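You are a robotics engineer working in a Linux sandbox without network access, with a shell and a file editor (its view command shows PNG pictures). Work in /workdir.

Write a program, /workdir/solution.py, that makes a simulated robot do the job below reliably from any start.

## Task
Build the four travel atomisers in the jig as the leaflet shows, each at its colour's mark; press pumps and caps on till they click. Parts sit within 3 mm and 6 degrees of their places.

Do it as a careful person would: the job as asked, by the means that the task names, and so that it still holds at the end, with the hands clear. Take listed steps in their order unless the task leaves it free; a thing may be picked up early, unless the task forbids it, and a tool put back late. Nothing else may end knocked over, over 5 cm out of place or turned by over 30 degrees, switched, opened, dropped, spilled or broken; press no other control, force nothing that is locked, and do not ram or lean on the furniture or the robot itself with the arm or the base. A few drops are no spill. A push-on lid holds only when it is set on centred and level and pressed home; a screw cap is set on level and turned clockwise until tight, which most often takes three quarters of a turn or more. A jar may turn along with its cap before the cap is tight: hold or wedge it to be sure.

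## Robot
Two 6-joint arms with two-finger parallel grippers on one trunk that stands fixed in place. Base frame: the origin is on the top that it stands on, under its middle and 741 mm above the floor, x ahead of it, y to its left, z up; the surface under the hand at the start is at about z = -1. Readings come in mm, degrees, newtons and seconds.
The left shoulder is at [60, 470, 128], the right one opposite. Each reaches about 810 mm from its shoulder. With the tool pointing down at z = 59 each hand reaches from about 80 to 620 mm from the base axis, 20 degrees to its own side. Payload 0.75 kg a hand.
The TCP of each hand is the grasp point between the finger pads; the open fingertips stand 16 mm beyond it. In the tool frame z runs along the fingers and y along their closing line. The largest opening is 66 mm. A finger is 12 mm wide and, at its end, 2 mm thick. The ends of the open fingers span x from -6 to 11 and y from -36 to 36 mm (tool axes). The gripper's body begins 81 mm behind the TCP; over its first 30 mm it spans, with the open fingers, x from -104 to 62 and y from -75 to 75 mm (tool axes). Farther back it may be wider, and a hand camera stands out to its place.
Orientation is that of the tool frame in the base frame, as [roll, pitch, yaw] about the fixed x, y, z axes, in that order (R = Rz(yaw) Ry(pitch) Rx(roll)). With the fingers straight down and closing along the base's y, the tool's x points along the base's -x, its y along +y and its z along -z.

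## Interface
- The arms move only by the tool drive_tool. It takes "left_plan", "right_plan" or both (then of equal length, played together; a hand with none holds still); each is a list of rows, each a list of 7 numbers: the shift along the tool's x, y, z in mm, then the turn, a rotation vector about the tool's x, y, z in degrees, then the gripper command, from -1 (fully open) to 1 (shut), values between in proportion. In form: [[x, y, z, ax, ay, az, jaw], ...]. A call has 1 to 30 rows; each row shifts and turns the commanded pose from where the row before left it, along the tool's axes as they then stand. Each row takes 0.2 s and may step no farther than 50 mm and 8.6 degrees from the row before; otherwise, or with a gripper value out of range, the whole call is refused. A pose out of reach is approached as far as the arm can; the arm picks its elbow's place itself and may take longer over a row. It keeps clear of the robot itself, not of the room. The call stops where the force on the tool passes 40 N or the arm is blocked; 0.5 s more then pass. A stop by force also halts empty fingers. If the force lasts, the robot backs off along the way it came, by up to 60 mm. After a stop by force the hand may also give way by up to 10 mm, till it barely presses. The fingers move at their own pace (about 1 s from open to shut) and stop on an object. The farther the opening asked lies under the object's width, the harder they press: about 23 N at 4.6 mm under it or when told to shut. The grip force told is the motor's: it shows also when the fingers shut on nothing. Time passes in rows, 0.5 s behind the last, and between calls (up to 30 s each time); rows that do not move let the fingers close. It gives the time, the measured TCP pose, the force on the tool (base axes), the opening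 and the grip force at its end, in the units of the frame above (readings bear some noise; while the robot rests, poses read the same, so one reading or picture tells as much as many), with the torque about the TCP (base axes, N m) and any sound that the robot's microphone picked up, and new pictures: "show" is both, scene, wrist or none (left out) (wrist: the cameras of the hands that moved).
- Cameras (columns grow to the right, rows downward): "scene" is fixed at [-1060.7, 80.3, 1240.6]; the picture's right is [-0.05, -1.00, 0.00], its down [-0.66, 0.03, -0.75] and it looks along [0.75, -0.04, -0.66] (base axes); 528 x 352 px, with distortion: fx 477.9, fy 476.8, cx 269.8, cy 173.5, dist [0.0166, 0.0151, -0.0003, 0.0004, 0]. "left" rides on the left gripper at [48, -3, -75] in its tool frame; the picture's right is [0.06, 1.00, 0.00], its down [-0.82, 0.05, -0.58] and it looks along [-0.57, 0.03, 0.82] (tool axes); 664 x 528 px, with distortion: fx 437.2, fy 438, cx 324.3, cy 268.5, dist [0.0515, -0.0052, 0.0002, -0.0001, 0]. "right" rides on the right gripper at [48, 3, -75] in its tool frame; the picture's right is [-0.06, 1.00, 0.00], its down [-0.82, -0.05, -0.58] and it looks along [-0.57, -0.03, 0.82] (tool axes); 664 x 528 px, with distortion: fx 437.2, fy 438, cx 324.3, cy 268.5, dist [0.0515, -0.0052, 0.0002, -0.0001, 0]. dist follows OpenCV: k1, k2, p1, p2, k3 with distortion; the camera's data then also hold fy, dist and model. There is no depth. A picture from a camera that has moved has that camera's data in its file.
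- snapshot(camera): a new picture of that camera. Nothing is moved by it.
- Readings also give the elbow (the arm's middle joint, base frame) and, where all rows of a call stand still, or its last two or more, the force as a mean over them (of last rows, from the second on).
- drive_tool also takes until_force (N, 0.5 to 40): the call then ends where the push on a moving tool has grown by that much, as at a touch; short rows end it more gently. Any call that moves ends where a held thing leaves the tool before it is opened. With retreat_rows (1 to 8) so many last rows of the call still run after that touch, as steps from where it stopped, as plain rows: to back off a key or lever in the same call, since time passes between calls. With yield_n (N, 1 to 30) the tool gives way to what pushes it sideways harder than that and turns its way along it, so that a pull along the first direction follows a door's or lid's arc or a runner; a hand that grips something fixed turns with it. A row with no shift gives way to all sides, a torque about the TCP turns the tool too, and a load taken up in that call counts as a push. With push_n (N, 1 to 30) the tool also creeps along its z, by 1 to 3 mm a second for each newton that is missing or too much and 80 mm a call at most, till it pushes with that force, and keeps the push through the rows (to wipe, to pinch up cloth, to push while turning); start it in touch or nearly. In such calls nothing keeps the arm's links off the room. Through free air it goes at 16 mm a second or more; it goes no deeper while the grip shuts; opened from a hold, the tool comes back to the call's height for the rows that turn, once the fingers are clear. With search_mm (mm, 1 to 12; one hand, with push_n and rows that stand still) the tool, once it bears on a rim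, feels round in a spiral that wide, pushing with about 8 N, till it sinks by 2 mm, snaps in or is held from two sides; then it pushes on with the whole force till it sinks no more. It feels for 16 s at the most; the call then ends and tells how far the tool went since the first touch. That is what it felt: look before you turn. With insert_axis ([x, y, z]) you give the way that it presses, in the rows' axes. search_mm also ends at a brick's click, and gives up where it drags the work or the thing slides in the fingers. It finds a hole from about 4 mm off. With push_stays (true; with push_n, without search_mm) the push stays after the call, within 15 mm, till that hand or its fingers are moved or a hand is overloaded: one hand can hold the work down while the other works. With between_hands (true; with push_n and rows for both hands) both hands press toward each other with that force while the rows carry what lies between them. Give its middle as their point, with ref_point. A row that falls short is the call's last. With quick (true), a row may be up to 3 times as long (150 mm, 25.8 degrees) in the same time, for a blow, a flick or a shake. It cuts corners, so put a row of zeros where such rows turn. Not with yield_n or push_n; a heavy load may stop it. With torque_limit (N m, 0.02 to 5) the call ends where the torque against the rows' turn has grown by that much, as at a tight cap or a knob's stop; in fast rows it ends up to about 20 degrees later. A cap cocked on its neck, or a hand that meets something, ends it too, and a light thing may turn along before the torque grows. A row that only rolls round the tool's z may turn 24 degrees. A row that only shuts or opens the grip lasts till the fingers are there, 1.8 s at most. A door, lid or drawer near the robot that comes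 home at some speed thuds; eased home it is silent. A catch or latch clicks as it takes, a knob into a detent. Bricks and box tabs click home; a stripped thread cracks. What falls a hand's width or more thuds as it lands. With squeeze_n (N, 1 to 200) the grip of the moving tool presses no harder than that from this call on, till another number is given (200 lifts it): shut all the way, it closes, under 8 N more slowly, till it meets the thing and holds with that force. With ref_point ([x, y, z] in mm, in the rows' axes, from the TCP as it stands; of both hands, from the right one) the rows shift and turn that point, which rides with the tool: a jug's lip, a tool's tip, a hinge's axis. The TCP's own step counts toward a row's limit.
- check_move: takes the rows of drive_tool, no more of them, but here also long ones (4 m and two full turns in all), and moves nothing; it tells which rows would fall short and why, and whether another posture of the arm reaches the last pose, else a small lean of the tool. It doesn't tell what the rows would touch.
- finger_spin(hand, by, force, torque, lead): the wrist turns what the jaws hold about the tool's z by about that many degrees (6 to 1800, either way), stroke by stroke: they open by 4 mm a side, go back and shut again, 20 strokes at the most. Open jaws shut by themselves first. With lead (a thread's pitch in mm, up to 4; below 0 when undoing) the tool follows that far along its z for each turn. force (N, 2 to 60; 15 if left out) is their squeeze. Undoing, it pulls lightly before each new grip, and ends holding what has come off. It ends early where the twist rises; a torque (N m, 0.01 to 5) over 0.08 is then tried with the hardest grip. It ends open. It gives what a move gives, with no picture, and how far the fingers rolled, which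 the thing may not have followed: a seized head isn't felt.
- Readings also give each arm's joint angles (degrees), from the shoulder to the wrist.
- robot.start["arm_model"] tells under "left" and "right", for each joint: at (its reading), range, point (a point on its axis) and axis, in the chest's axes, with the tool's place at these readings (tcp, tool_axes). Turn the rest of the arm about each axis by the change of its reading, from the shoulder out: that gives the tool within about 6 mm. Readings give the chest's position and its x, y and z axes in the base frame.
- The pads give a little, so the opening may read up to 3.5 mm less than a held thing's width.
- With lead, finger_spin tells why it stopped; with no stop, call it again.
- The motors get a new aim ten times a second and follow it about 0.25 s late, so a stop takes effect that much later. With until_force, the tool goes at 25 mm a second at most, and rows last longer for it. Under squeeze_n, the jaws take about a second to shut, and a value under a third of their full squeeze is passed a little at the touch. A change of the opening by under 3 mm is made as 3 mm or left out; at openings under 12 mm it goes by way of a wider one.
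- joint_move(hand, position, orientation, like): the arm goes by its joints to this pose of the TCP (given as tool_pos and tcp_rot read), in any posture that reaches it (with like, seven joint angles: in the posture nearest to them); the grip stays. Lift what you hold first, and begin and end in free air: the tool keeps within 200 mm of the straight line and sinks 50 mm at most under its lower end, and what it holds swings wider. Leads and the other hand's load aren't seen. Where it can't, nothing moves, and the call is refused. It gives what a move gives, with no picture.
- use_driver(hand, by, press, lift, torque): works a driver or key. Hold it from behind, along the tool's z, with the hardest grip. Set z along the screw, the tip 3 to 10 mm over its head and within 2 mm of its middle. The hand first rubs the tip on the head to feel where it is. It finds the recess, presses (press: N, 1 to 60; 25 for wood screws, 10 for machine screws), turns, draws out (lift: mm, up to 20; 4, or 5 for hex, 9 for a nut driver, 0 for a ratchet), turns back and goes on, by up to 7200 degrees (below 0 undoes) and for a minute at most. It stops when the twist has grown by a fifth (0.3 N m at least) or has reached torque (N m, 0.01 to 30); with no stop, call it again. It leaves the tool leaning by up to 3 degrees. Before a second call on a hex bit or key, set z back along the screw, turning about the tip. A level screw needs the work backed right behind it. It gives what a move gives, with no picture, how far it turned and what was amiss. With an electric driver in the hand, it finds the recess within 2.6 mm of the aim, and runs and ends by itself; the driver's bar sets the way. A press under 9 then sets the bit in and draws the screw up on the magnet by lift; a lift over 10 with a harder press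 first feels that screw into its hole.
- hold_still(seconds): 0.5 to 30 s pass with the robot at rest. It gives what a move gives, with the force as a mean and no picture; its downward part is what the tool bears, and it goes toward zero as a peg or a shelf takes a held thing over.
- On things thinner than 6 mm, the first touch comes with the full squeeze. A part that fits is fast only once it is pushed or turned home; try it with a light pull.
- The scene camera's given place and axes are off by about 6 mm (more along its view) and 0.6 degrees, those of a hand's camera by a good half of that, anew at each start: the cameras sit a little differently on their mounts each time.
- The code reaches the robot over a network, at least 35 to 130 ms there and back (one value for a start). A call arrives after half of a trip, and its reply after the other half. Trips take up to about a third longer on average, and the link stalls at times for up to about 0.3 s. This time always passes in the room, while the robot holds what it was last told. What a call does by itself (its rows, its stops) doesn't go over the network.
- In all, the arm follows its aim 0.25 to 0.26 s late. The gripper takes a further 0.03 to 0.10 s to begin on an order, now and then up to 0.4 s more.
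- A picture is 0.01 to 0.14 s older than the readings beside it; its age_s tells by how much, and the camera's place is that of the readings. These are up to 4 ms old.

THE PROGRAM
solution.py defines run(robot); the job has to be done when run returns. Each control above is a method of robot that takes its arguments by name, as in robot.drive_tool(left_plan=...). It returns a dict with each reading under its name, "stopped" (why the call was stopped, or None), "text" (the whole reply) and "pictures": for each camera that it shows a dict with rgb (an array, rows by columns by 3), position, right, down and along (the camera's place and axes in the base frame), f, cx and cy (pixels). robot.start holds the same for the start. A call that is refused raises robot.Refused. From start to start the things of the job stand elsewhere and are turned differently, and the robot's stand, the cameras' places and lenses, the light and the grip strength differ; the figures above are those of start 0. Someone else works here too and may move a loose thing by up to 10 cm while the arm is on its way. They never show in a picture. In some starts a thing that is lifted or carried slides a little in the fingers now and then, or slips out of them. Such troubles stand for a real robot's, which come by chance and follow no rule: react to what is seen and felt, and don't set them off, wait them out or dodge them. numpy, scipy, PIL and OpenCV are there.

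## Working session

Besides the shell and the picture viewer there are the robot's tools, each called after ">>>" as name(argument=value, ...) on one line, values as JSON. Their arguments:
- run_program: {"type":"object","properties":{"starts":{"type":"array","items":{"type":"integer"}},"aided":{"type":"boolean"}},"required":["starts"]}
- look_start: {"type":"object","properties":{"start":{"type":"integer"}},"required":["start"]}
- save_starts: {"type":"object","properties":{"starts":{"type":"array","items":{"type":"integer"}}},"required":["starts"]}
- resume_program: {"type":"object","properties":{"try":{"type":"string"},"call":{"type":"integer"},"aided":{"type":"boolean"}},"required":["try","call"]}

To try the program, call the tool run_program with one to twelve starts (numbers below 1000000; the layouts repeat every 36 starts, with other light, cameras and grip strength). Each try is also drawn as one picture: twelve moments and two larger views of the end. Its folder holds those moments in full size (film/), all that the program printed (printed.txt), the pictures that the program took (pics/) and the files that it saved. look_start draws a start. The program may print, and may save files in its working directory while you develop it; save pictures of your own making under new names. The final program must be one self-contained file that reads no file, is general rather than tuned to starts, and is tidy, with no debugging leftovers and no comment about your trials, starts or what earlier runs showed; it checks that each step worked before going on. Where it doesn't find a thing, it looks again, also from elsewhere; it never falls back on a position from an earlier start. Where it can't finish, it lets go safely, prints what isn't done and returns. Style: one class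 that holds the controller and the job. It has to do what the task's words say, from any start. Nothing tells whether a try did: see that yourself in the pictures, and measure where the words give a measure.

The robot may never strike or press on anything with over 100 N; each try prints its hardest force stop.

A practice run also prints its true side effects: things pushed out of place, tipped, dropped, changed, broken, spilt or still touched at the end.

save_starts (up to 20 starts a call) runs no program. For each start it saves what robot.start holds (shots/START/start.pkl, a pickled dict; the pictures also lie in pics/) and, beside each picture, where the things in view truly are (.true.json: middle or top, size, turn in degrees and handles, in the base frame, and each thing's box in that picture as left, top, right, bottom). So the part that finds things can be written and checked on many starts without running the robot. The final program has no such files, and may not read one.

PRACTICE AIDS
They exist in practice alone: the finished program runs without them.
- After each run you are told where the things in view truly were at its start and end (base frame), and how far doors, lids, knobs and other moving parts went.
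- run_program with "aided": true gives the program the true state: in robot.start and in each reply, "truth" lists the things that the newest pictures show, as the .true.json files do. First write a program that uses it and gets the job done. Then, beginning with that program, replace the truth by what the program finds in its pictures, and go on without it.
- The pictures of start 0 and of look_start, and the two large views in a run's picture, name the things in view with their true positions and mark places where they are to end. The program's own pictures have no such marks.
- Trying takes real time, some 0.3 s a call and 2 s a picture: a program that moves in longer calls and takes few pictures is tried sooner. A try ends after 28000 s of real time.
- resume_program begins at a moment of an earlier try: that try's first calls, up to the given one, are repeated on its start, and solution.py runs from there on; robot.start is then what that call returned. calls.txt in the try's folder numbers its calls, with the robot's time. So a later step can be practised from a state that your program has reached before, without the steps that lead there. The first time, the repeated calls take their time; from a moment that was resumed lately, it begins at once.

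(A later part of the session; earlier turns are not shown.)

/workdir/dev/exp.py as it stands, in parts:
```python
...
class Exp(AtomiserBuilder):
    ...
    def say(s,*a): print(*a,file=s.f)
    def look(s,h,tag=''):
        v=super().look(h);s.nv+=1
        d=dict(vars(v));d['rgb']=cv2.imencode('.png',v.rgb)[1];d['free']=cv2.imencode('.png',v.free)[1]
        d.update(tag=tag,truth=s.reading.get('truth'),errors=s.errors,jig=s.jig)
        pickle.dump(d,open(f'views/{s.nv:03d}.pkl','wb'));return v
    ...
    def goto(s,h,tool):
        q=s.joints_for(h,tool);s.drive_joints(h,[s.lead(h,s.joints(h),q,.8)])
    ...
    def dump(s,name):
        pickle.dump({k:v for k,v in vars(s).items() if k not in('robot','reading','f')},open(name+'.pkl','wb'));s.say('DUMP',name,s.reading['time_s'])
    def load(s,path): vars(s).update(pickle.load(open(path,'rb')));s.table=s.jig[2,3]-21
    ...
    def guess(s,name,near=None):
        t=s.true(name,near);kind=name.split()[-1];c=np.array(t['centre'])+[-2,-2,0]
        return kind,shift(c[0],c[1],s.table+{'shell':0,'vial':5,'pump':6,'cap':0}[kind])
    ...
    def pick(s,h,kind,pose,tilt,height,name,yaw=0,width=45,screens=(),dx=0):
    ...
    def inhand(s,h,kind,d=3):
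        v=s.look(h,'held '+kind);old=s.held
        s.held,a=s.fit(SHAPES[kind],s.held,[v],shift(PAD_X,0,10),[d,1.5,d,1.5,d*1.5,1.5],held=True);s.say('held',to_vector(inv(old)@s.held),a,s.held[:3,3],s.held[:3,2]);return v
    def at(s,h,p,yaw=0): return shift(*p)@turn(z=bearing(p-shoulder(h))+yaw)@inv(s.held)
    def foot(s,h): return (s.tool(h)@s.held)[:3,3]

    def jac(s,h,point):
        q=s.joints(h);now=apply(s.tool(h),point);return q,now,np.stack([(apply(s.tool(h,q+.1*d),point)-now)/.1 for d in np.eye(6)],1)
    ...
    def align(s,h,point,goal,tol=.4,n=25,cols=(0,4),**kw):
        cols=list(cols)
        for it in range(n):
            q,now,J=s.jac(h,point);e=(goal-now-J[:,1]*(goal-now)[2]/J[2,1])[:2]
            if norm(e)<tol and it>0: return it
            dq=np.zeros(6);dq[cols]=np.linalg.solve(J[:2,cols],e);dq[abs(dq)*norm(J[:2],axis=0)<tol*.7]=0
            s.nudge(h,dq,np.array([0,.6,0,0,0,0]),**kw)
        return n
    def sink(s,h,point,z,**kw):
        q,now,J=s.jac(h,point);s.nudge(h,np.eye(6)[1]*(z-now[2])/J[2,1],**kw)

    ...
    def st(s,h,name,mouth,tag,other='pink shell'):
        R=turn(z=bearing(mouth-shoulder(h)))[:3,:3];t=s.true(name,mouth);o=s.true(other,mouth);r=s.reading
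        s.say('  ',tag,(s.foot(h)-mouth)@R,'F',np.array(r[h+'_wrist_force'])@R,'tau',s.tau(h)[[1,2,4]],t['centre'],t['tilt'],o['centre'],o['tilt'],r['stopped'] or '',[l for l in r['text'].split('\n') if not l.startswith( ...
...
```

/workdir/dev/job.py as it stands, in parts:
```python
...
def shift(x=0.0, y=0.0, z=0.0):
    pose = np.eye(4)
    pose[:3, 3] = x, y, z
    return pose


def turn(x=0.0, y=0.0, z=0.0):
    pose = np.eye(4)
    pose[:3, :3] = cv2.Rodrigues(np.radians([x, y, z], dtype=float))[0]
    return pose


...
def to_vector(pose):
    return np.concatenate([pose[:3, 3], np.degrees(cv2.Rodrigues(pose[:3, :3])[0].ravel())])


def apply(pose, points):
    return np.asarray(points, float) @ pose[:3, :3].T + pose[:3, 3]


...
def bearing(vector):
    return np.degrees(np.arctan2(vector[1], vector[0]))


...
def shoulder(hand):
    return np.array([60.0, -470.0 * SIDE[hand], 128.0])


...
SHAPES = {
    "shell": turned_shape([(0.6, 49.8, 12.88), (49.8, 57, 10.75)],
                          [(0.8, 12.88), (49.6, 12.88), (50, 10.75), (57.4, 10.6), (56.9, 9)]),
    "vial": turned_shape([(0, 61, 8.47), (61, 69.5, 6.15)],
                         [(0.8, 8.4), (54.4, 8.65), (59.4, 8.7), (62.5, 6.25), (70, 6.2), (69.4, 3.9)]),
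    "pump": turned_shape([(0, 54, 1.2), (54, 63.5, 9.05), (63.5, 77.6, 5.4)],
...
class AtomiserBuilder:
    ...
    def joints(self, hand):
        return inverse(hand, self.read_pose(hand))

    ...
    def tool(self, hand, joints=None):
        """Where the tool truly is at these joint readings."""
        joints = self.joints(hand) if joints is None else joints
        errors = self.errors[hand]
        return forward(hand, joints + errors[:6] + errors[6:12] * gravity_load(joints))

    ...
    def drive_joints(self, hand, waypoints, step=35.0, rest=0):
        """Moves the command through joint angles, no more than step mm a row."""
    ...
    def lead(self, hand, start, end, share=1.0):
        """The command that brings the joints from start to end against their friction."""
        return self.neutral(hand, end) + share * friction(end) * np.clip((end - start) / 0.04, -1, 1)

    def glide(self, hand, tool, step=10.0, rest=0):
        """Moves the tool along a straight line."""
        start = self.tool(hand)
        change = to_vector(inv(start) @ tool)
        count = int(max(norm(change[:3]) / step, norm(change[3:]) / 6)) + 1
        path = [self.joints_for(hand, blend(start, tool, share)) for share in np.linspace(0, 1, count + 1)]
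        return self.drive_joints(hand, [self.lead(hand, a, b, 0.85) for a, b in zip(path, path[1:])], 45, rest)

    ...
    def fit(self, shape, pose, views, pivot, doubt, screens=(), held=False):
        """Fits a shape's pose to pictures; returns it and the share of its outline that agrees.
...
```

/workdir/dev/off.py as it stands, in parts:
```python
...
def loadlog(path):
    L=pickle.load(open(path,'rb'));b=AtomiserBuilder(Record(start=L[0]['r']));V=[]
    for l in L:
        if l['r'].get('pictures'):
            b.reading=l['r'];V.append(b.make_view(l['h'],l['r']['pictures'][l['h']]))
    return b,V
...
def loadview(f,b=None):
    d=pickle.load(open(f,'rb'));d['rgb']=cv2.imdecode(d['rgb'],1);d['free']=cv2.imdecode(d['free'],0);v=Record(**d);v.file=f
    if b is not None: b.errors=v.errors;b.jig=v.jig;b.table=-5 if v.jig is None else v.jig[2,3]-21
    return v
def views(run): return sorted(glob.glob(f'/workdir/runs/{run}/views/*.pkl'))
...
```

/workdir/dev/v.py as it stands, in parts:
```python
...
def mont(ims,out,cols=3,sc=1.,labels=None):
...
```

>>> resume_program(try="018_start0", call=418, aided=true)

```text
start 0: the program ran to its end; ended at 518 s after 62 calls; force stops 7, the hardest at 47 N; side effects: none; picture: runs/019_start0/film.png
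truly, at the start (base frame, mm): pink shell middle [370.0, 182.0, 28.0], turned -75.0 degrees; glass vial middle [373.0, 422.0, 39.0], turned -97.0 degrees; gold shell middle [274.0, 24.0, 28.0], turned 26.0 degrees; glass vial middle [367.0, 374.0, 39.0], turned -97.0 degrees; teal shell middle [31.0, 163.0, 28.0], turned -152.0 degrees; glass vial middle [361.0, 326.0, 39.0], turned -97.0 degrees; purple shell middle [122.0, 101.0, 28.0], turned -63.0 degrees; glass vial middle [356.0, 279.0, 39.0], turned -97.0 degrees; spray pump middle [199.0, -144.0, 44.0], turned -59.0 degrees; pink cap middle [66.0, -256.0, 12.0], turned -15.0 degrees; spray pump middle [224.0, -186.0, 44.0], turned -59.0 degrees; gold cap middle [422.0, -279.0, 12.0], turned -151.0 degrees; spray pump middle [248.0, -227.0, 44.0], turned -59.0 degrees; teal cap middle [343.0, 24.0, 12.0], turned -49.0 degrees; spray pump middle [273.0, -268.0, 44.0], turned -59.0 degrees; purple cap middle [311.0, 86.0, 12.0], turned -4.0 degrees
truly, at the end (base frame, mm): pink shell middle [241.0, 150.0, 34.0], turned -99.0 degrees; glass vial middle [373.0, 422.0, 39.0], turned -97.0 degrees; gold shell middle [274.0, 24.0, 28.0], turned 26.0 degrees; glass vial middle [367.0, 374.0, 39.0], turned -97.0 degrees; teal shell middle [31.0, 163.0, 28.0], turned -152.0 degrees; glass vial middle [361.0, 327.0, 39.0], turned -97.0 degrees; purple shell middle [122.0, 101.0, 28.0], turned -63.0 degrees; glass vial middle [241.0, 150.0, 43.0], turned -129.0 degrees; spray pump middle [241.0, 150.0, 56.0], turned -51.0 degrees; pink cap middle [3.0, -310.0, 12.0], turned -49.0 degrees; spray pump middle [223.0, -186.0, 44.0], turned -59.0 degrees; gold cap middle [422.0, -279.0, 12.0], turned -151.0 degrees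; teal cap middle [343.0, 24.0, 12.0], turned -49.0 degrees; spray pump middle [273.0, -268.0, 44.0], turned -59.0 degrees; purple cap middle [311.0, 86.0, 12.0], turned -4.0 degrees; pump holder middle [236.0, -206.0, 29.0], turned -59.0 degrees
```

```bash
cd /workdir && cut -c1-420 runs/019_start0/log.txt; cd dev; python -c "
from off import *
V=[loadview(f) for f in views('019_start0')]
mont([v.rgb for v in V[1:10]],'/tmp/m.png',3,.7,[v.tag for v in V[1:]])
"
```

```text
['stopped', 'text', 'time_s', 'left_tool_pos', 'left_tcp_rot', 'left_wrist_force', 'left_ft_torque', 'left_grip_width', 'left_grasp_force', 'left_joint angles', 'left_elbow', 'right_tool_pos', 'right_tcp_rot', 'right_wrist_force', 'right_ft_torque', 'right_grip_width', 'right_grasp_force', 'right_joint angles', 'right_elbow', 'chest position', 'chest axes', 'stops so far', 'truth', 'pictures']
   al [ 0.44 -0.21  5.35] F [-6.   -1.12 -2.3 ] tau [ 0.53  2.2   0.88] [241.0, 150.0, 58.0] 0 [241.0, 150.0, 34.0] 0  ['stops so far: 3, the hardest at 40 N']
   touch [-0.08 -0.31 -0.15] F [-12.54  -0.11   0.5 ] tau [-0.33  3.45  2.13] [241.0, 149.0, 58.0] 0 [241.0, 150.0, 34.0] 0  ['stops so far: 3, the hardest at 40 N']
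   F3 [ 0.    0.24  0.23  0.01  0.14  0.  ] [-0.61 -0.63 -0.44] F [ 3.6  -0.52  9.  ] tau [-3.54 -4.06 -1.16] [242.0, 148.0, 57.0] 3 [241.0, 150.0, 34.0] 0  ['stops so far: 3, the hardest at 40 N']
   F6 [ 0.    0.48  0.46  0.02  0.28  0.  ] [-2.44 -0.48 -1.53] F [  7.9    0.41  14.1 ] tau [-5.   -6.5  -1.67] [241.0, 149.0, 57.0] 4 [241.0, 150.0, 34.0] 0  ['heard: snap', 'stops so far: 3, the hardest at 40 N']
   F9 [ 0.    0.71  0.69  0.03  0.41  0.  ] [-2.94 -0.48 -1.64] F [  7.27   0.3   16.9 ] tau [-6.51 -7.64 -2.12] [241.0, 149.0, 57.0] 4 [241.0, 150.0, 34.0] 0  ['stops so far: 3, the hardest at 40 N']
   F12 [ 0.    0.95  0.92  0.04  0.53  0.  ] [-3.88 -0.48 -1.83] F [10.26 -0.9  21.1 ] tau [-8.22 -9.99 -2.96] [241.0, 150.0, 57.0] 5 [241.0, 150.0, 34.0] 1  ['stops so far: 3, the hardest at 40 N']
   F15 [ 0.    1.18  1.14  0.02  0.65  0.  ] [-4.24 -0.51 -1.93] F [12.8  -1.06 25.8 ] tau [ -9.84 -12.1   -3.47] [241.0, 150.0, 57.0] 5 [240.0, 150.0, 34.0] 1  ['stops so far: 3, the hardest at 40 N']
   F18 [ 0.    1.42  1.37  0.03  0.78  0.  ] [-5.55 -0.45 -1.63] F [13.32 -1.35 28.1 ] tau [-10.83 -13.1   -3.77] [240.0, 151.0, 57.0] 6 [240.0, 151.0, 35.0] 2  ['stops so far: 3, the hardest at 40 N']
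   F21 [ 0.    1.65  1.59  0.03  0.86  0.  ] [-7.25 -0.19 -1.71] F [ 11.27   0.71  30.5 ] tau [-11.65 -13.17  -3.42] [240.0, 151.0, 57.0] 7 [240.0, 151.0, 35.0] 3  ['stops so far: 3, the hardest at 40 N']
   F24 [ 0.    1.87  1.82 -0.05  0.94 -0.  ] [-7.83 -0.1  -1.72] F [16.81 -0.43 36.8 ] tau [-14.05 -16.86  -4.73] [240.0, 152.0, 57.0] 8 [240.0, 151.0, 35.0] 3  ['stops so far: 3, the hardest at 40 N']
   F27 [ 0.    2.11  2.04 -0.01  1.04  0.  ] [-8.21 -0.03 -1.21] F [-2.61 -0.38 -2.8 ] tau [ 0.67  1.29  0.21] [239.0, 153.0, 57.0] 4 [240.0, 151.0, 35.0] 3  ['stops so far: 4, the hardest at 40 N']
   F30 [ 0.    2.34  2.27 -0.07  1.15 -0.  ] [-10.09   0.17  -1.31] F [-3.69 -0.46 -4.  ] tau [ 1.04  1.91  0.37] [239.0, 153.0, 57.0] 6 [240.0, 152.0, 35.0] 4  ['stops so far: 5, the hardest at 43 N']
   F33 [ 0.    2.56  2.49 -0.07  1.23 -0.  ] [-10.13   0.2   -1.29] F [-0.88 -0.77 -2.8 ] tau [ 0.89  0.99  0.11] [239.0, 153.0, 57.0] 6 [240.0, 152.0, 35.0] 4  ['stops so far: 6, the hardest at 43 N']
   F36 [ 0.    2.79  2.72 -0.16  1.37 -0.  ] [-10.07   0.41  -1.37] F [-3.96 -1.57 -3.7 ] tau [ 1.13  2.1   0.61] [239.0, 153.0, 57.0] 6 [240.0, 152.0, 35.0] 4  ['stops so far: 7, the hardest at 47 N']
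   relax [-10.07   0.41  -1.27] F [-4.42 -0.74 -5.  ] tau [ 1.57  2.6   0.7 ] [239.0, 153.0, 57.0] 6 [240.0, 152.0, 35.0] 4  ['stops so far: 7, the hardest at 47 N']
   after [ 1.04 -0.67 41.26] F [ 2.01 -0.09 -6.8 ] tau [ 2.32  1.39 -0.42] [241.0, 150.0, 56.0] 0 [241.0, 150.0, 34.0] 0  ['stops so far: 7, the hardest at 47 N']
DUMP pressed 476.4
[ 89.49 -26.64 135.62   0.36  69.03  -0.  ]
{'name': 'pink cap', 'centre': [66.0, -256.0, 12.0], 'size': [26.0, 26.0, 44.0], 'yaw': -15.0, 'tilt': 90, 'foot_top_z': [-1.0, 25.0]}
[ 52.36  -5.44 136.3   28.42  72.47 -51.28]
{'name': 'pink cap', 'centre': [3.0, -310.0, 12.0], 'size': [26.0, 26.0, 44.0], 'yaw': -49.0, 'tilt': 90, 'foot_top_z': [-1.0, 26.0]}
[123.47 -10.01 138.1  -25.93  69.46  47.14]
{'name': 'pink cap', 'centre': [3.0, -310.0, 12.0], 'size': [26.0, 26.0, 44.0], 'yaw': -49.0, 'tilt': 90, 'foot_top_z': [-1.0, 26.0]}
[ 81.44  -4.82 126.93   7.64  74.72  19.  ]
{'name': 'pink cap', 'centre': [3.0, -310.0, 12.0], 'size': [26.0, 26.0, 44.0], 'yaw': -49.0, 'tilt': 90, 'foot_top_z': [-1.0, 26.0]}
[ 70.65 -30.72 149.24  16.35  52.9  -67.52]
{'name': 'pink cap', 'centre': [3.0, -310.0, 12.0], 'size': [26.0, 26.0, 44.0], 'yaw': -49.0, 'tilt': 90, 'foot_top_z': [-1.0, 26.0]}
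[ 92.2  -19.7  140.93   0.36  56.79  82.71]
{'name': 'pink cap', 'centre': [3.0, -310.0, 12.0], 'size': [26.0, 26.0, 44.0], 'yaw': -49.0, 'tilt': 90, 'foot_top_z': [-1.0, 26.0]}
[ 86.84 -19.64 140.88   0.36  56.78 -82.65]
{'name': 'pink cap', 'centre': [3.0, -310.0, 12.0], 'size': [26.0, 26.0, 44.0], 'yaw': -49.0, 'tilt': 90, 'foot_top_z': [-1.0, 26.0]}
DUMP seen 517.9
```

View /tmp/m.png

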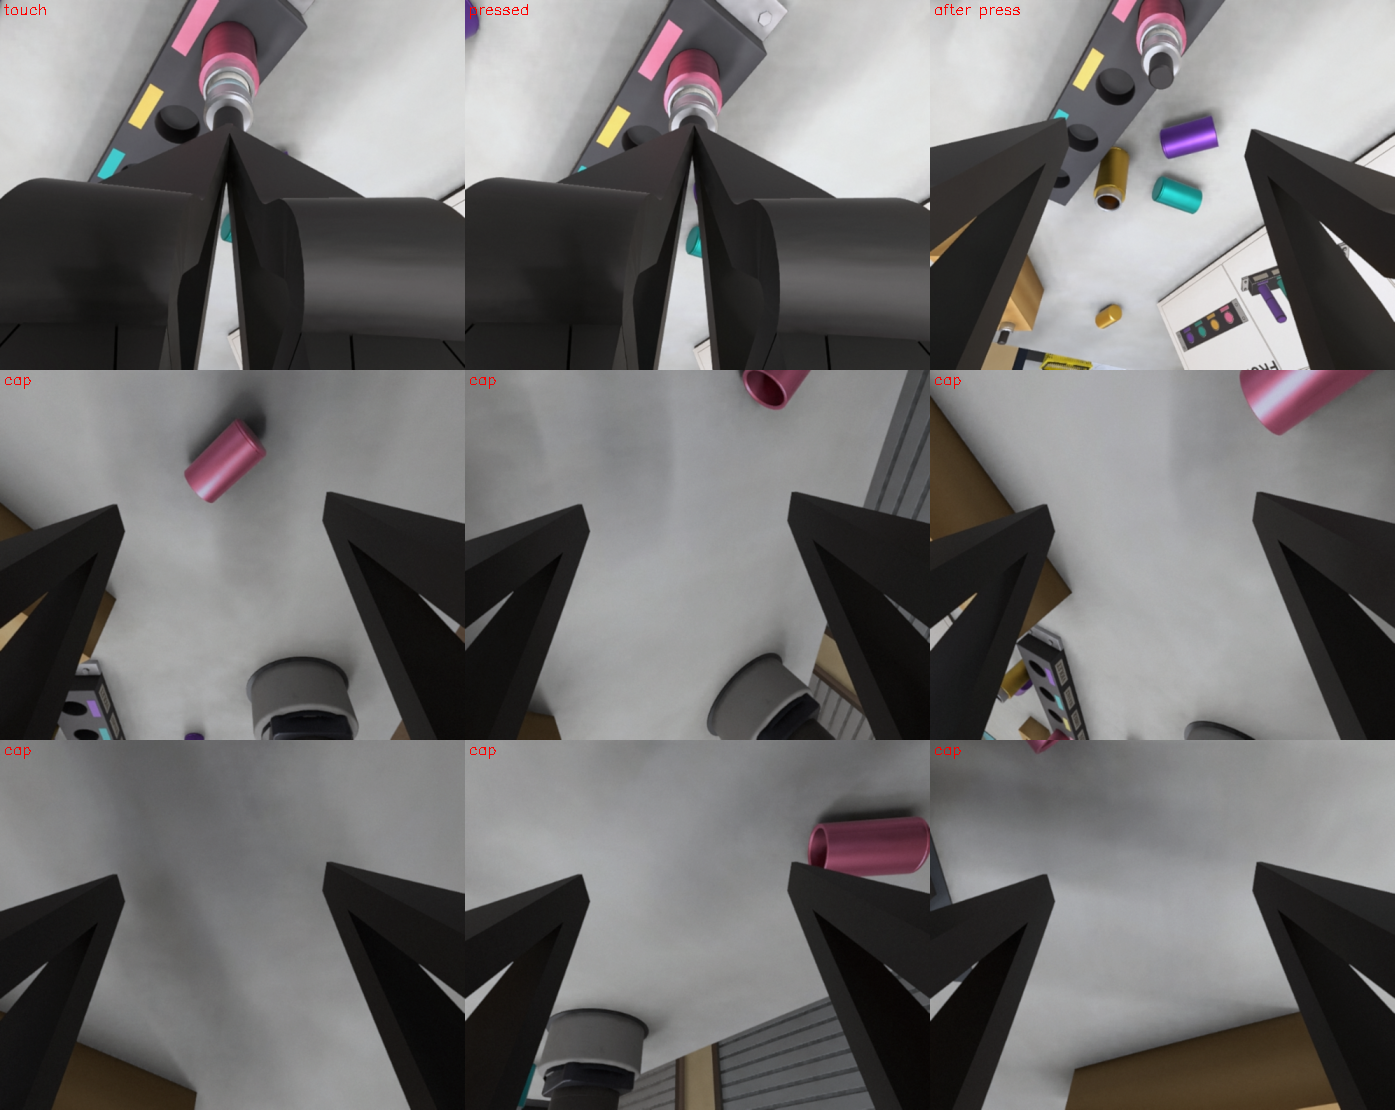

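```bash
cd /workdir
cat > solution.py <<'E'
import sys; sys.path.insert(0,'/workdir/dev')
from exp import *
OFF=[(0,0),(1.5,0),(-1.5,0),(0,1.5),(0,-1.5),(1.5,1.5),(-1.2,-1.5),(3,0),(0,2.5),(0,-2.5),(0,0)]
def run(robot):
    s=Exp(robot);s.heard='';s.load('/workdir/runs/008_start0/cal.pkl');h='left'
    name='pink shell';s.pick(h,*s.guess(name),10,27,name);mouth=apply(s.jig,[0,81,1.2])
    s.goto(h,s.at(h,mouth+[0,0,70]));s.glide(h,s.at(h,mouth+[0,0,12]))
    M=shift(*mouth)@turn(z=bearing(mouth-shoulder(h)))
    for o in OFF:
        s.inhand(h,'shell');pt=s.held[:3,3];p=apply(M,[o[0]+1.8,o[1],0]);s.drift[h][1]=0
        s.glide(h,M@shift(o[0]+3.5,o[1],6)@turn(y=-10)@inv(s.held),5);n=s.align(h,pt,p,.8);s.st(h,name,mouth,f'TRY {o} n{n}')
        s.sink(h,pt,p[2]-3);s.st(h,name,mouth,'  sink')
        for k in range(2):
            q,now,J=s.jac(h,pt);dq=np.zeros(6);dq[[0,1,4]]=np.linalg.solve(J[:,[0,1,4]],M[:3,:3]@[-4,0,-2.5])
            s.drive_joints(h,[s.lead(h,q,q+dq)]);s.st(h,name,mouth,'  pull')
            if s.foot(h)[2]<mouth[2]-4:break
        q=s.joints(h);s.glide(h,shift(*s.foot(h)-mouth)@M@shift(-1,0,-5)@inv(s.held),2);s.st(h,name,mouth,'  straight')
        s.glide(h,shift(z=22)@s.tool(h),5)
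E
```

```text
(no output)
```

>>> resume_program(try="008_start0", call=52, aided=true)

```text
start 0: the program ran to its end; ended at 209 s after 110 calls; force stops 0; side effects: atomisers pink shell is still touched; picture: runs/020_start0/film.png
truly, at the start (base frame, mm): pink shell middle [370.0, 182.0, 28.0], turned -75.0 degrees; glass vial middle [373.0, 422.0, 39.0], turned -97.0 degrees; gold shell middle [274.0, 24.0, 28.0], turned 26.0 degrees; glass vial middle [367.0, 374.0, 39.0], turned -97.0 degrees; teal shell middle [31.0, 163.0, 28.0], turned -152.0 degrees; glass vial middle [361.0, 326.0, 39.0], turned -97.0 degrees; purple shell middle [122.0, 101.0, 28.0], turned -63.0 degrees; glass vial middle [356.0, 279.0, 39.0], turned -97.0 degrees; spray pump middle [199.0, -144.0, 44.0], turned -59.0 degrees; pink cap middle [66.0, -256.0, 12.0], turned -15.0 degrees; spray pump middle [224.0, -186.0, 44.0], turned -59.0 degrees; gold cap middle [422.0, -279.0, 12.0], turned -151.0 degrees; spray pump middle [248.0, -227.0, 44.0], turned -59.0 degrees; teal cap middle [343.0, 24.0, 12.0], turned -49.0 degrees; spray pump middle [273.0, -268.0, 44.0], turned -59.0 degrees; purple cap middle [311.0, 86.0, 12.0], turned -4.0 degrees
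truly, at the end (base frame, mm): pink shell middle [236.0, 160.0, 76.0], turned -102.0 degrees; glass vial middle [373.0, 422.0, 39.0], turned -97.0 degrees; gold shell middle [274.0, 24.0, 28.0], turned 26.0 degrees; glass vial middle [367.0, 374.0, 39.0], turned -97.0 degrees; teal shell middle [31.0, 163.0, 28.0], turned -152.0 degrees; glass vial middle [361.0, 326.0, 39.0], turned -97.0 degrees; purple shell middle [122.0, 101.0, 28.0], turned -63.0 degrees; glass vial middle [356.0, 279.0, 39.0], turned -97.0 degrees; spray pump middle [199.0, -144.0, 44.0], turned -59.0 degrees; pink cap middle [66.0, -256.0, 12.0], turned -15.0 degrees; spray pump middle [224.0, -186.0, 44.0], turned -59.0 degrees; gold cap middle [422.0, -279.0, 12.0], turned -151.0 degrees; spray pump middle [248.0, -227.0, 44.0], turned -59.0 degrees; teal cap middle [343.0, 24.0, 12.0], turned -49.0 degrees; spray pump middle [273.0, -268.0, 44.0], turned -59.0 degrees; purple cap middle [311.0, 86.0, 12.0], turned -4.0 degrees
```

```bash
cd /workdir && sed 's/tau \[[^]]*\]//' runs/020_start0/log.txt | cut -c1-110
```

```text
fit [368.07 179.39  -1.43  -0.12   0.05  -0.  ] 0.8545454545454545
fit [368.02 179.34  -1.02  -0.1    0.08  -0.  ] 0.8018018018018018
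grip tcp [ 369.1   178.24   36.54] open 25.0 22.9 F [-4.2, 3.9, 3.6] true [370.0, 182.0, 28.0] 0 None []
held [ 0.28  0.11 -0.77 -0.01  0.62 -0.01] 0.76 [  7.97   0.11  37.51] [-0.19 -0.   -0.98]
lift tcp [ 369.06  178.2   166.9 ] open 25.0 23.2 F [-0.6, -0.3, -9.8] true [370.0, 182.0, 159.0] 0 None []
held [ 0.03 -0.03 -0.1   0.04  0.11  0.  ] 0.6428571428571429 [  7.96   0.08  37.62] [-0.19 -0.   -0.98]
   TRY (0, 0) n1 [ 2.96  0.05  6.71] F [-4.37  0.38 -2.5 ]  [240.0, 152.0, 57.0] 11 [240.0, 152.0, 57.0] 11  
     sink [ 0.26 -0.17 -2.2 ] F [-3.14 -2.14  2.3 ]  [239.0, 154.0, 48.0] 9 [239.0, 154.0, 48.0] 9  
     pull [-2.3  -0.49 -3.39] F [-7.06  0.27  1.1 ]  [237.0, 156.0, 47.0] 15 [237.0, 156.0, 47.0] 15  
     pull [-4.58 -0.35 -4.65] F [-7.64 -1.58  1.5 ]  [237.0, 158.0, 45.0] 20 [237.0, 158.0, 45.0] 20  
     straight [-5.18 -0.28 -6.07] F [-15.46  -0.42   4.4 ]  [238.0, 155.0, 45.0] 14 [238.0, 155.0, 45.0] 14  
held [-1.61 -1.54 -2.37 -1.    3.42  0.  ] 0.34615384615384615 [ 9.98 -1.47 39.65] [-0.25  0.02 -0.97]
   TRY (1.5, 0) n2 [ 4.56 -0.18  6.46] F [-1.6   0.21 -3.  ]  [241.0, 152.0, 59.0] 27 [241.0, 152.0, 59.0] 27 
     sink [ 0.84  0.19 -3.1 ] F [-7.33 -1.64  1.5 ]  [240.0, 155.0, 50.0] 25 [240.0, 155.0, 50.0] 25  
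     pull [-1.77  0.37 -4.31] F [-3.14  0.95  1.4 ]  [239.0, 157.0, 48.0] 24 [239.0, 157.0, 48.0] 24  
     straight [-1.69 -1.65 -4.61] F [-16.67  -2.38   6.4 ]  [239.0, 153.0, 49.0] 18 [239.0, 153.0, 49.0] 18  
held [ 0.33  0.26 -2.57 -0.34  2.39  0.04] 0.3383458646616541 [10.29 -1.26 42.23] [-0.29  0.02 -0.96]
   TRY (-1.5, 0) n4 [ 2.12 -0.71  6.04] F [ 2.95 -2.1   2.5 ]  [238.0, 156.0, 61.0] 29 [238.0, 156.0, 61.0] 29
     sink [-0.62 -0.3  -2.41] F [-8.24 -1.02  0.1 ]  [237.0, 158.0, 52.0] 28 [237.0, 158.0, 52.0] 28  
     pull [-3.72 -0.04 -4.75] F [-6.38  1.5   0.8 ]  [236.0, 160.0, 50.0] 27 [236.0, 160.0, 50.0] 27  
     straight [-3.73 -0.74 -8.23] F [-11.82  -2.11  -0.5 ]  [237.0, 156.0, 47.0] 20 [237.0, 156.0, 47.0] 20  
held [ 3.64  0.68 -1.47  0.18 -2.03 -0.01] 0.41044776119402987 [ 7.24 -0.59 44.7 ] [-0.25  0.02 -0.97]
   TRY (0, 1.5) n2 [ 3.72  1.2   7.19] F [-2.98  0.4  -1.4 ]  [238.0, 158.0, 63.0] 27 [238.0, 158.0, 63.0] 27 
     sink [ 0.91  1.18 -3.45] F [-8.12  0.63  1.  ]  [237.0, 160.0, 53.0] 25 [237.0, 160.0, 53.0] 25  
     pull [-3.18  1.18 -5.87] F [-9.71  2.09 -1.  ]  [236.0, 162.0, 50.0] 27 [236.0, 162.0, 50.0] 27  
     straight [-2.92  0.48 -8.24] F [-11.89  -1.61  -1.5 ]  [237.0, 158.0, 49.0] 21 [237.0, 158.0, 49.0] 21  
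held [ 2.08  0.89 -1.03  0.4  -3.54 -0.02] 0.41732283464566927 [  5.49   0.29  46.24] [-0.19  0.01 -0.98]
   TRY (0, -1.5) n4 [ 3.57 -1.16  7.92] F [-4.98  0.72 -0.4 ]  [235.0, 156.0, 65.0] 27 [235.0, 156.0, 65.0] 27
     sink [ 0.6  -1.64 -2.47] F [-10.41   0.42  -0.2 ]  [234.0, 158.0, 55.0] 25 [234.0, 158.0, 55.0] 25  
     pull [-3.54 -1.92 -4.25] F [-5.97  0.58  1.  ]  [232.0, 160.0, 53.0] 24 [232.0, 160.0, 53.0] 24  
     straight [-3.64 -1.59 -7.44] F [-10.63  -0.37  -2.1 ]  [235.0, 157.0, 51.0] 17 [235.0, 157.0, 51.0] 17  
held [-5.51 -0.24  1.41 -0.28  4.47  0.05] 0.4409448818897638 [ 10.63   0.03  43.8 ] [-0.27  0.02 -0.96]
   TRY (1.5, 1.5) n1 [ 5.1   2.2   7.57] F [-4.96  2.19 -2.2 ]  [240.0, 154.0, 64.0] 31 [240.0, 154.0, 64.0] 3
     sink [ 2.02  1.64 -3.08] F [-13.01   0.27  -0.5 ]  [239.0, 156.0, 53.0] 30 [239.0, 156.0, 53.0] 30  
     pull [-1.82  1.17 -6.28] F [-11.94   0.36  -1.5 ]  [237.0, 158.0, 50.0] 29 [237.0, 158.0, 50.0] 29  
     straight [-0.05  1.16 -7.89] F [-12.22  -0.97  -1.5 ]  [240.0, 153.0, 49.0] 22 [240.0, 153.0, 49.0] 22  
held [ 4.82 -0.85 -0.77 -0.83 -3.97 -0.07] 0.44881889763779526 [ 6.18 -0.8  45.82] [-0.2   0.03 -0.98]
   TRY (-1.2, -1.5) n1 [ 2.7  -1.99  9.72] F [-10.79  -0.05  -4.  ]  [235.0, 156.0, 67.0] 27 [235.0, 156.0, 67
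     sink [-0.62 -2.05 -1.98] F [-8.71  0.39  1.8 ]  [234.0, 158.0, 56.0] 25 [234.0, 158.0, 56.0] 25  
     pull [-4.2  -2.06 -4.03] F [-4.59  0.39 -0.3 ]  [233.0, 160.0, 54.0] 24 [233.0, 160.0, 54.0] 24  
     straight [-3.39 -0.86 -8.24] F [-13.66  -0.06  -2.1 ]  [236.0, 157.0, 50.0] 18 [236.0, 157.0, 50.0] 18  
held [ 4.4   0.76 -1.11  0.73 -3.28 -0.08] 0.4566929133858268 [ 2.1  -0.05 47.81] [-0.14  0.02 -0.99]
   TRY (3, 0) n2 [ 7.29  0.24  8.14] F [-6.35  1.14 -1.1 ]  [237.0, 156.0, 66.0] 24 [237.0, 156.0, 66.0] 24  
     sink [ 4.37  0.37 -2.02] F [-8.38  0.78 -1.2 ]  [237.0, 157.0, 56.0] 23 [237.0, 157.0, 56.0] 23  
     pull [ 1.36  0.91 -3.9 ] F [-4.55  0.25  1.5 ]  [236.0, 159.0, 55.0] 22 [236.0, 159.0, 55.0] 22  
     pull [-1.61  1.28 -6.39] F [-7.13  0.77  1.  ]  [235.0, 162.0, 53.0] 21 [235.0, 162.0, 53.0] 21  
     straight [-0.04  1.05 -9.62] F [-12.79   0.26  -1.9 ]  [238.0, 157.0, 50.0] 15 [238.0, 157.0, 50.0] 15  
held [ 4.94  0.03 -1.19  0.05 -3.95 -0.07] 0.5038759689922481 [-2.62 -0.01 49.69] [-0.08  0.02 -1.  ]
   TRY (0, 2.5) n1 [ 3.51  2.45  9.41] F [-10.44  -1.28  -4.2 ]  [237.0, 162.0, 69.0] 20 [237.0, 162.0, 69.0] 
     sink [-0.22  2.74 -2.65] F [-12.6   -0.42  -0.9 ]  [236.0, 164.0, 58.0] 18 [236.0, 164.0, 58.0] 18  
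     pull [-4.02  3.3  -5.08] F [-11.04  -1.52  -1.6 ]  [235.0, 167.0, 56.0] 17 [235.0, 167.0, 56.0] 17  
     straight [-3.3   3.42 -7.64] F [-13.67  -0.28  -2.  ]  [237.0, 163.0, 54.0] 11 [237.0, 163.0, 54.0] 11  
held [ 0.32  0.55 -0.38  0.38  0.02  0.04] 0.4307692307692308 [-2.9   0.54 50.11] [-0.08  0.01 -1.  ]
   TRY (0, -2.5) n3 [ 4.07 -2.98  6.77] F [-7.39 -1.15 -1.3 ]  [232.0, 158.0, 67.0] 20 [232.0, 158.0, 67.0] 20
     sink [ 0.9  -3.09 -4.85] F [-10.81   0.53  -1.4 ]  [231.0, 160.0, 56.0] 18 [231.0, 160.0, 56.0] 18  
     pull [-1.83 -2.55 -8.48] F [-9.61  0.43  0.3 ]  [230.0, 162.0, 53.0] 17 [230.0, 162.0, 53.0] 17  
     straight [ -0.13  -2.51 -10.16] F [-12.87  -0.5    3.3 ]  [233.0, 157.0, 52.0] 10 [233.0, 157.0, 52.0] 10
held [-0.85 -0.31  0.1  -0.08  1.94 -0.02] 0.4701492537313433 [-2.06  0.22 49.94] [-0.11  0.01 -0.99]
   TRY (0, 0) n1 [ 3.83 -0.59  7.94] F [-5.85 -0.63 -2.9 ]  [233.0, 161.0, 68.0] 21 [233.0, 161.0, 68.0] 21  
     sink [ 0.49 -0.57 -2.1 ] F [-5.88 -0.27  3.2 ]  [232.0, 163.0, 58.0] 19 [232.0, 163.0, 58.0] 19  
     pull [-2.3  -0.09 -4.84] F [-8.39  0.56  0.  ]  [232.0, 165.0, 55.0] 18 [232.0, 165.0, 55.0] 18  
     straight [-1.82  1.11 -8.83] F [-12.81  -0.19  -1.8 ]  [236.0, 161.0, 53.0] 12 [236.0, 161.0, 53.0] 12  
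```

```bash
cd /workdir
grep -n " " runs/020_start0/calls.txt | sed -n 52,80p | tr '\n' ';'
cat > solution.py <<'E'
import sys; sys.path.insert(0,'/workdir/dev')
from exp import *
OFF=[(0,0),(1.5,0),(-1.5,0),(0,1.5),(0,-1.5),(1.5,1.5),(-1.2,-1.5),(2.5,0),(-2.5,0),(0,2.5),(0,0)]
def run(robot):
    s=Exp(robot);s.heard='';s.load('/workdir/runs/008_start0/cal.pkl');h='left'
    name='pink shell';s.pick(h,*s.guess(name),10,36,name);mouth=apply(s.jig,[0,81,1.2])
    s.goto(h,s.at(h,mouth+[0,0,70]));s.glide(h,s.at(h,mouth+[0,0,12]));s.dump('hover')
    M=shift(*mouth)@turn(z=bearing(mouth-shoulder(h)))
    for o in OFF:
        v=s.look(h,'held');old=s.held
        s.held,a=max((s.fit(SHAPES['shell'],shift(2.5,0,14)@turn(y=t)@shift(-2.5,0,-14)@old,[v],shift(2.5,0,14),[2,1,3,1,5,1],held=True) for t in(0,-8,8,-16,16)),key=lambda r:r[1]);s.say('held',to_vector(inv(old)@s.held),round(a,2))
        pt=s.held[:3,3];p=apply(M,[o[0],o[1]+1.8,0]);s.drift[h][1]=0
        s.glide(h,M@shift(o[0]+1.5,o[1]+1.8,6)@turn(x=10)@inv(s.held),5);n=s.align(h,pt,p,.8);s.st(h,name,mouth,f'TRY {o} n{n}')
        s.sink(h,pt,p[2]-2);s.st(h,name,mouth,'  sink')
        for k in range(3):
            q,now,J=s.jac(h,pt);dq=np.zeros(6);dq[[0,1,4]]=np.linalg.solve(J[:,[0,1,4]],M[:3,:3]@[0,-4*(k+1),-3])
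            s.drive_joints(h,[s.lead(h,q,q+dq)]);s.st(h,name,mouth,'  pull')
            if s.foot(h)[2]<mouth[2]-4:break
        s.glide(h,shift(*s.foot(h)-mouth)@M@shift(0,0,-4)@inv(s.held),2);s.st(h,name,mouth,'  straight')
        s.glide(h,shift(z=22)@s.tool(h),5)
E
```

```text
52:52 87.0 s drive_tool;53:53 89.2 s drive_tool;54:54 91.5 s drive_tool;55:55 92.5 s drive_tool;56:56 94.2 s drive_tool;57:57 95.6 s drive_tool;58:58 96.5 s drive_tool;59:59 97.3 s drive_tool;60:60 98.1 s drive_tool;61:61 98.9 s drive_tool;62:62 99.7 s drive_tool;63:63 100.6 s drive_tool;64:64 101.4 s drive_tool;65:65 102.2 s drive_tool;66:66 103.2 s drive_tool;67:67 104.9 s drive_tool;68:68 107.1 s drive_tool;69:69 108.7 s drive_tool;70:70 109.7 s drive_tool;71:71 111.4 s drive_tool;72:72 113.2 s drive_tool;73:73 114.2 s drive_tool;74:74 115.3 s drive_tool;75:75 116.1 s drive_tool;76:76 116.9 s drive_tool;77:77 117.7 s drive_tool;78:78 118.5 s drive_tool;79:79 119.9 s drive_tool;80:80 121.5 s drive_tool;
```

>>> resume_program(try="008_start0", call=52, aided=true)

```text
start 0: the program ran to its end; ended at 224 s after 123 calls; force stops 0; side effects: atomisers pink shell is still touched; picture: runs/021_start0/film.png
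truly, at the start (base frame, mm): pink shell middle [370.0, 182.0, 28.0], turned -75.0 degrees; glass vial middle [373.0, 422.0, 39.0], turned -97.0 degrees; gold shell middle [274.0, 24.0, 28.0], turned 26.0 degrees; glass vial middle [367.0, 374.0, 39.0], turned -97.0 degrees; teal shell middle [31.0, 163.0, 28.0], turned -152.0 degrees; glass vial middle [361.0, 326.0, 39.0], turned -97.0 degrees; purple shell middle [122.0, 101.0, 28.0], turned -63.0 degrees; glass vial middle [356.0, 279.0, 39.0], turned -97.0 degrees; spray pump middle [199.0, -144.0, 44.0], turned -59.0 degrees; pink cap middle [66.0, -256.0, 12.0], turned -15.0 degrees; spray pump middle [224.0, -186.0, 44.0], turned -59.0 degrees; gold cap middle [422.0, -279.0, 12.0], turned -151.0 degrees; spray pump middle [248.0, -227.0, 44.0], turned -59.0 degrees; teal cap middle [343.0, 24.0, 12.0], turned -49.0 degrees; spray pump middle [273.0, -268.0, 44.0], turned -59.0 degrees; purple cap middle [311.0, 86.0, 12.0], turned -4.0 degrees
truly, at the end (base frame, mm): pink shell middle [241.0, 148.0, 70.0], turned -103.0 degrees; glass vial middle [373.0, 422.0, 39.0], turned -97.0 degrees; gold shell middle [274.0, 24.0, 28.0], turned 26.0 degrees; glass vial middle [367.0, 374.0, 39.0], turned -97.0 degrees; teal shell middle [31.0, 163.0, 28.0], turned -152.0 degrees; glass vial middle [361.0, 326.0, 39.0], turned -97.0 degrees; purple shell middle [122.0, 101.0, 28.0], turned -63.0 degrees; glass vial middle [356.0, 279.0, 39.0], turned -97.0 degrees; spray pump middle [199.0, -144.0, 44.0], turned -59.0 degrees; pink cap middle [66.0, -256.0, 12.0], turned -15.0 degrees; spray pump middle [224.0, -186.0, 44.0], turned -59.0 degrees; gold cap middle [422.0, -279.0, 12.0], turned -151.0 degrees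; spray pump middle [248.0, -227.0, 44.0], turned -59.0 degrees; teal cap middle [343.0, 24.0, 12.0], turned -49.0 degrees; spray pump middle [273.0, -268.0, 44.0], turned -59.0 degrees; purple cap middle [311.0, 86.0, 12.0], turned -4.0 degrees
```

```bash
cd /workdir && sed -E 's/tau \[[^]]*\] \[[^]]*\] [0-9]+//' runs/021_start0/log.txt | cut -c1-110
```

```text
fit [367.92 179.55  -1.39  -0.06   0.14  -0.  ] 0.8343558282208589
fit [368.02 179.43  -1.21  -0.03   0.14  -0.  ] 0.806060606060606
grip tcp [ 368.54  179.68   45.57] open 25.0 22.5 F [-0.8, 0.4, 4.5] true [371.0, 182.0, 28.0] 0 None []
held [ 0.68 -0.02 -0.81 -0.13  0.48 -0.  ] 0.7578125 [ 7.4  -0.02 47.02] [-0.17  0.   -0.98]
lift tcp [ 369.61  179.08  175.94] open 25.0 22.4 F [-0.2, 0.6, -9.3] true [371.0, 182.0, 159.0] 0 None []
DUMP hover 107.9
held [ 0.02 -0.05 -0.   -0.05 -0.08  0.  ] 0.72
   TRY (0, 0) n1 [ 1.62  1.44  7.23] F [-1.75 -0.06 -0.4 ]  [238.0, 147.0, 57.0] 10  
     sink [-1.77  1.68 -0.24] F [-8.62  1.37  3.1 ]  [237.0, 150.0, 50.0] 10  
     pull [-0.2   0.   -1.23] F [-7.1  3.5  4.9]  [236.0, 148.0, 49.0] 11  
     pull [ 0.18 -0.86 -2.11] F [-7.25  7.94  8.3 ]  [236.0, 147.0, 48.0] 11  
     pull [ 0.96 -1.5  -2.08] F [-12.87  10.38   7.5 ]  [235.0, 146.0, 48.0] 14  
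     straight [ 2.24 -1.11 -5.05] F [14.6  -1.95 -1.4 ]  [241.0, 149.0, 46.0] 3  
held [-1.49  0.97  0.49  1.52  2.11  0.01] 0.74
   TRY (1.5, 0) n4 [ 3.86  1.58  7.43] F [-5.5   1.23 -0.7 ]  [240.0, 146.0, 58.0] 10  
     sink [ 1.28  1.52 -1.15] F [-15.09  -0.17   6.8 ]  [239.0, 147.0, 49.0] 10  
     pull [ 1.16  0.06 -5.03] F [-12.08   3.18   2.2 ]  [237.0, 147.0, 45.0] 11  
     straight [ 2.   -0.26 -8.1 ] F [13.92 -2.15 -0.5 ]  [241.0, 149.0, 43.0] 2  
held [-1.66 -0.07  0.12 -0.1   2.61 -0.05] 0.69
   TRY (-1.5, 0) n1 [ 0.39  1.61  6.06] F [-4.75  1.96 -1.4 ]  [238.0, 149.0, 56.0] 10  
     sink [-1.19  1.56 -0.34] F [-5.18  1.17  5.3 ]  [237.0, 150.0, 50.0] 10  
     pull [-0.19  0.06 -1.01] F [-7.69  3.26  4.7 ]  [236.0, 148.0, 49.0] 11  
     pull [-0.12 -0.7  -1.29] F [-8.64  7.91  5.4 ]  [236.0, 148.0, 49.0] 11  
     pull [ 0.44 -0.67 -1.43] F [-7.36 11.66  5.5 ]  [235.0, 147.0, 48.0] 12  
     straight [ 0.92 -0.16 -2.67] F [ 4.79 -2.1   5.3 ]  [241.0, 150.0, 48.0] 0  
held [-0.09 -0.19  0.13 -0.28 -0.01  0.  ] 0.74
   TRY (0, 1.5) n3 [ 2.01  3.53  7.35] F [-0.89  0.04  0.2 ]  [240.0, 148.0, 57.0] 10  
     sink [-0.69  2.78 -0.64] F [-4.86 -0.5   4.7 ]  [239.0, 150.0, 49.0] 10  
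     pull [-0.14  0.04 -2.82] F [-6.89  2.01  3.3 ]  [237.0, 148.0, 47.0] 10  
     pull [ 0.45 -0.04 -3.7 ] F [-8.78  7.87  5.4 ]  [237.0, 147.0, 46.0] 11  
     pull [ 0.53  0.23 -5.25] F [-7.36 11.66  6.7 ]  [237.0, 147.0, 45.0] 12  
     straight [ 1.63 -0.35 -8.42] F [12.97 -2.19 -1.6 ]  [241.0, 149.0, 42.0] 1  
held [-0.66  0.09 -0.01  0.05  1.23 -0.01] 0.73
   TRY (0, -1.5) n1 [ 1.98  0.01  7.4 ] F [ 2.91 -1.97  2.5 ]  [237.0, 147.0, 57.0] 10  
     sink [-0.43  0.16 -0.89] F [-7.31  0.64  2.6 ]  [237.0, 148.0, 49.0] 10  
     pull [-0.18 -0.15 -2.68] F [-5.29  3.86  4.1 ]  [237.0, 148.0, 47.0] 10  
     pull [ 0.49 -0.06 -3.55] F [-4.7   6.97  5.1 ]  [237.0, 147.0, 46.0] 10  
     pull [ 0.82  0.   -3.91] F [-4.48  9.83  6.4 ]  [236.0, 147.0, 46.0] 11  
     straight [ 1.27 -0.24 -6.4 ] F [13.78 -2.19 -1.8 ]  [241.0, 150.0, 44.0] 1  
held [-0.5  -0.1   0.09 -0.08  0.63 -0.01] 0.71
   TRY (1.5, 1.5) n2 [ 3.76  2.6   8.7 ] F [ 1.29 -0.15  0.4 ]  [240.0, 147.0, 58.0] 10  
     sink [ 0.47  2.23 -1.49] F [-7.92  0.18  5.5 ]  [239.0, 149.0, 49.0] 10  
     pull [ 0.82 -0.15 -4.19] F [-4.04  1.79  5.1 ]  [237.0, 147.0, 46.0] 10  
     straight [ 0.92 -0.04 -7.18] F [12.89 -2.15 -0.1 ]  [241.0, 150.0, 43.0] 0  
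held [-0.13 -0.11 -0.01 -0.19  0.33 -0.01] 0.69
   TRY (-1.2, -1.5) n4 [ 1.79  0.17  9.17] F [ 2.42  0.03  0.8 ]  [237.0, 147.0, 59.0] 10  
     sink [-0.02  0.06  0.17] F [-4.03 -0.04  2.6 ]  [237.0, 148.0, 50.0] 10  
     pull [-0.03 -0.04 -2.99] F [-10.25   4.     2.5 ]  [237.0, 148.0, 47.0] 10  
     pull [ 0.68  0.09 -4.55] F [-5.61  6.56  7.7 ]  [237.0, 147.0, 45.0] 11  
     straight [ 1.4  -0.2  -6.88] F [14.73 -1.92 -2.4 ]  [241.0, 150.0, 44.0] 1  
held [-0.43 -0.02  0.02 -0.04  0.58 -0.01] 0.65
   TRY (2.5, 0) n1 [ 4.46  2.07  8.32] F [-3.45 -1.05 -0.2 ]  [240.0, 146.0, 58.0] 10  
     sink [ 1.84  2.24  0.22] F [-12.81  -0.19   3.4 ]  [240.0, 147.0, 50.0] 10  
     pull [ 1.85 -0.21 -2.96] F [-6.85  1.87  3.4 ]  [237.0, 146.0, 47.0] 11  
     pull [ 2.02 -0.3  -4.02] F [-6.05  6.81  7.2 ]  [237.0, 146.0, 46.0] 12  
     straight [ 2.77 -0.5  -6.7 ] F [12.09 -1.93 -1.6 ]  [241.0, 149.0, 44.0] 3  
held [-2.22  0.15  0.6   0.29  3.06 -0.03] 0.66
   TRY (-2.5, 0) n6 [ 0.3   1.06  8.49] F [-4.46  1.45 -2.2 ]  [238.0, 148.0, 58.0] 10  
     sink [-1.88  0.62  0.9 ] F [-7.92 -0.85  3.1 ]  [237.0, 149.0, 50.0] 10  
     pull [-0.38 -0.41 -0.87] F [-6.83  4.38  3.5 ]  [236.0, 148.0, 49.0] 11  
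     pull [ 1.26 -1.15 -1.32] F [-5.42  7.94  7.  ]  [236.0, 146.0, 48.0] 13  
     pull [ 3.64 -1.67 -1.35] F [-2.68 12.03  8.3 ]  [236.0, 144.0, 48.0] 15  
     straight [ 4.58 -1.61 -5.83] F [ 4.96 -1.16  3.4 ]  [242.0, 147.0, 44.0] 8  
held [-4.34  0.75  0.28  1.2   7.14 -0.12] 0.71
   TRY (0, 2.5) n3 [ 2.2   3.94  9.24] F [-3.33 -0.43 -0.4 ]  [241.0, 148.0, 59.0] 10  
     sink [-0.23  4.    0.7 ] F [-6.21  0.37  1.6 ]  [240.0, 150.0, 50.0] 10  
     pull [-0.65 -0.15 -1.39] F [-10.29   3.1    0.4 ]  [237.0, 148.0, 48.0] 10  
     pull [ 0.07 -0.58 -1.37] F [-8.4   9.38  4.6 ]  [236.0, 147.0, 48.0] 10  
     pull [ 0.54 -0.51 -1.41] F [-7.93 12.89  3.  ]  [236.0, 147.0, 48.0] 12  
     straight [ 2.36 -0.59 -3.01] F [ 4.34 -2.08  6.6 ]  [241.0, 149.0, 47.0] 2  
held [-1.68 -0.21  0.08 -0.36  2.45 -0.09] 0.78
   TRY (0, 0) n1 [ 2.75  1.15  9.83] F [-2.92  0.71 -4.2 ]  [239.0, 146.0, 59.0] 10  
     sink [ 0.3   0.82  0.58] F [-4.11  1.26  4.3 ]  [238.0, 148.0, 50.0] 10  
     pull [ 0.34 -0.65 -1.88] F [-10.38   4.18   4.9 ]  [237.0, 147.0, 48.0] 10  
     pull [ 0.68 -0.27 -2.74] F [-9.14  9.9   8.3 ]  [237.0, 147.0, 47.0] 11  
     pull [ 1.21 -0.34 -2.77] F [-11.5   12.02   5.5 ]  [237.0, 146.0, 46.0] 12  
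     straight [ 1.34 -0.87 -4.66] F [ 5.26 -1.45  4.9 ]  [241.0, 149.0, 45.0] 1  
```

```bash
cd /workdir
cat runs/006_start1/solution.py | head -50; cd dev; python -c "
from off import *
b,V=loadlog('../runs/006_start1/log.pkl');print(len(V))
mont([v.rgb for v in V],'/tmp/m.png',5,.48)
"
```

```text
import sys; sys.path.insert(0,'/workdir/dev')
from lib import *
def run(robot):
    c=C(robot)
    for h in SG: c.goq(h,ik(h,np.array([260,-360.*SG[h],280]),DOWN),'wrist',hold=1)
    for h in SG:
        s=-SG[h]
        for x,y,z,yaw,tilt in [(300,300,280,80,10),(330,330,280,-170,15),(260,280,280,-90,5),(130,130,270,0,15),(250,130,280,0,5),(300,130,280,-170,5)]:
            q=ik(h,np.array([x,y*s,z*1.]),Rz(yaw*s)@Ry(tilt)@DOWN)
            if ok(q): c.goq(h,q,'wrist',hold=1)
            else: print('skip',q)
        c.goq(h,ik(h,np.array([260,-360.*SG[h],280]),Rz(-120*s)@DOWN))
    c.save()
14
```

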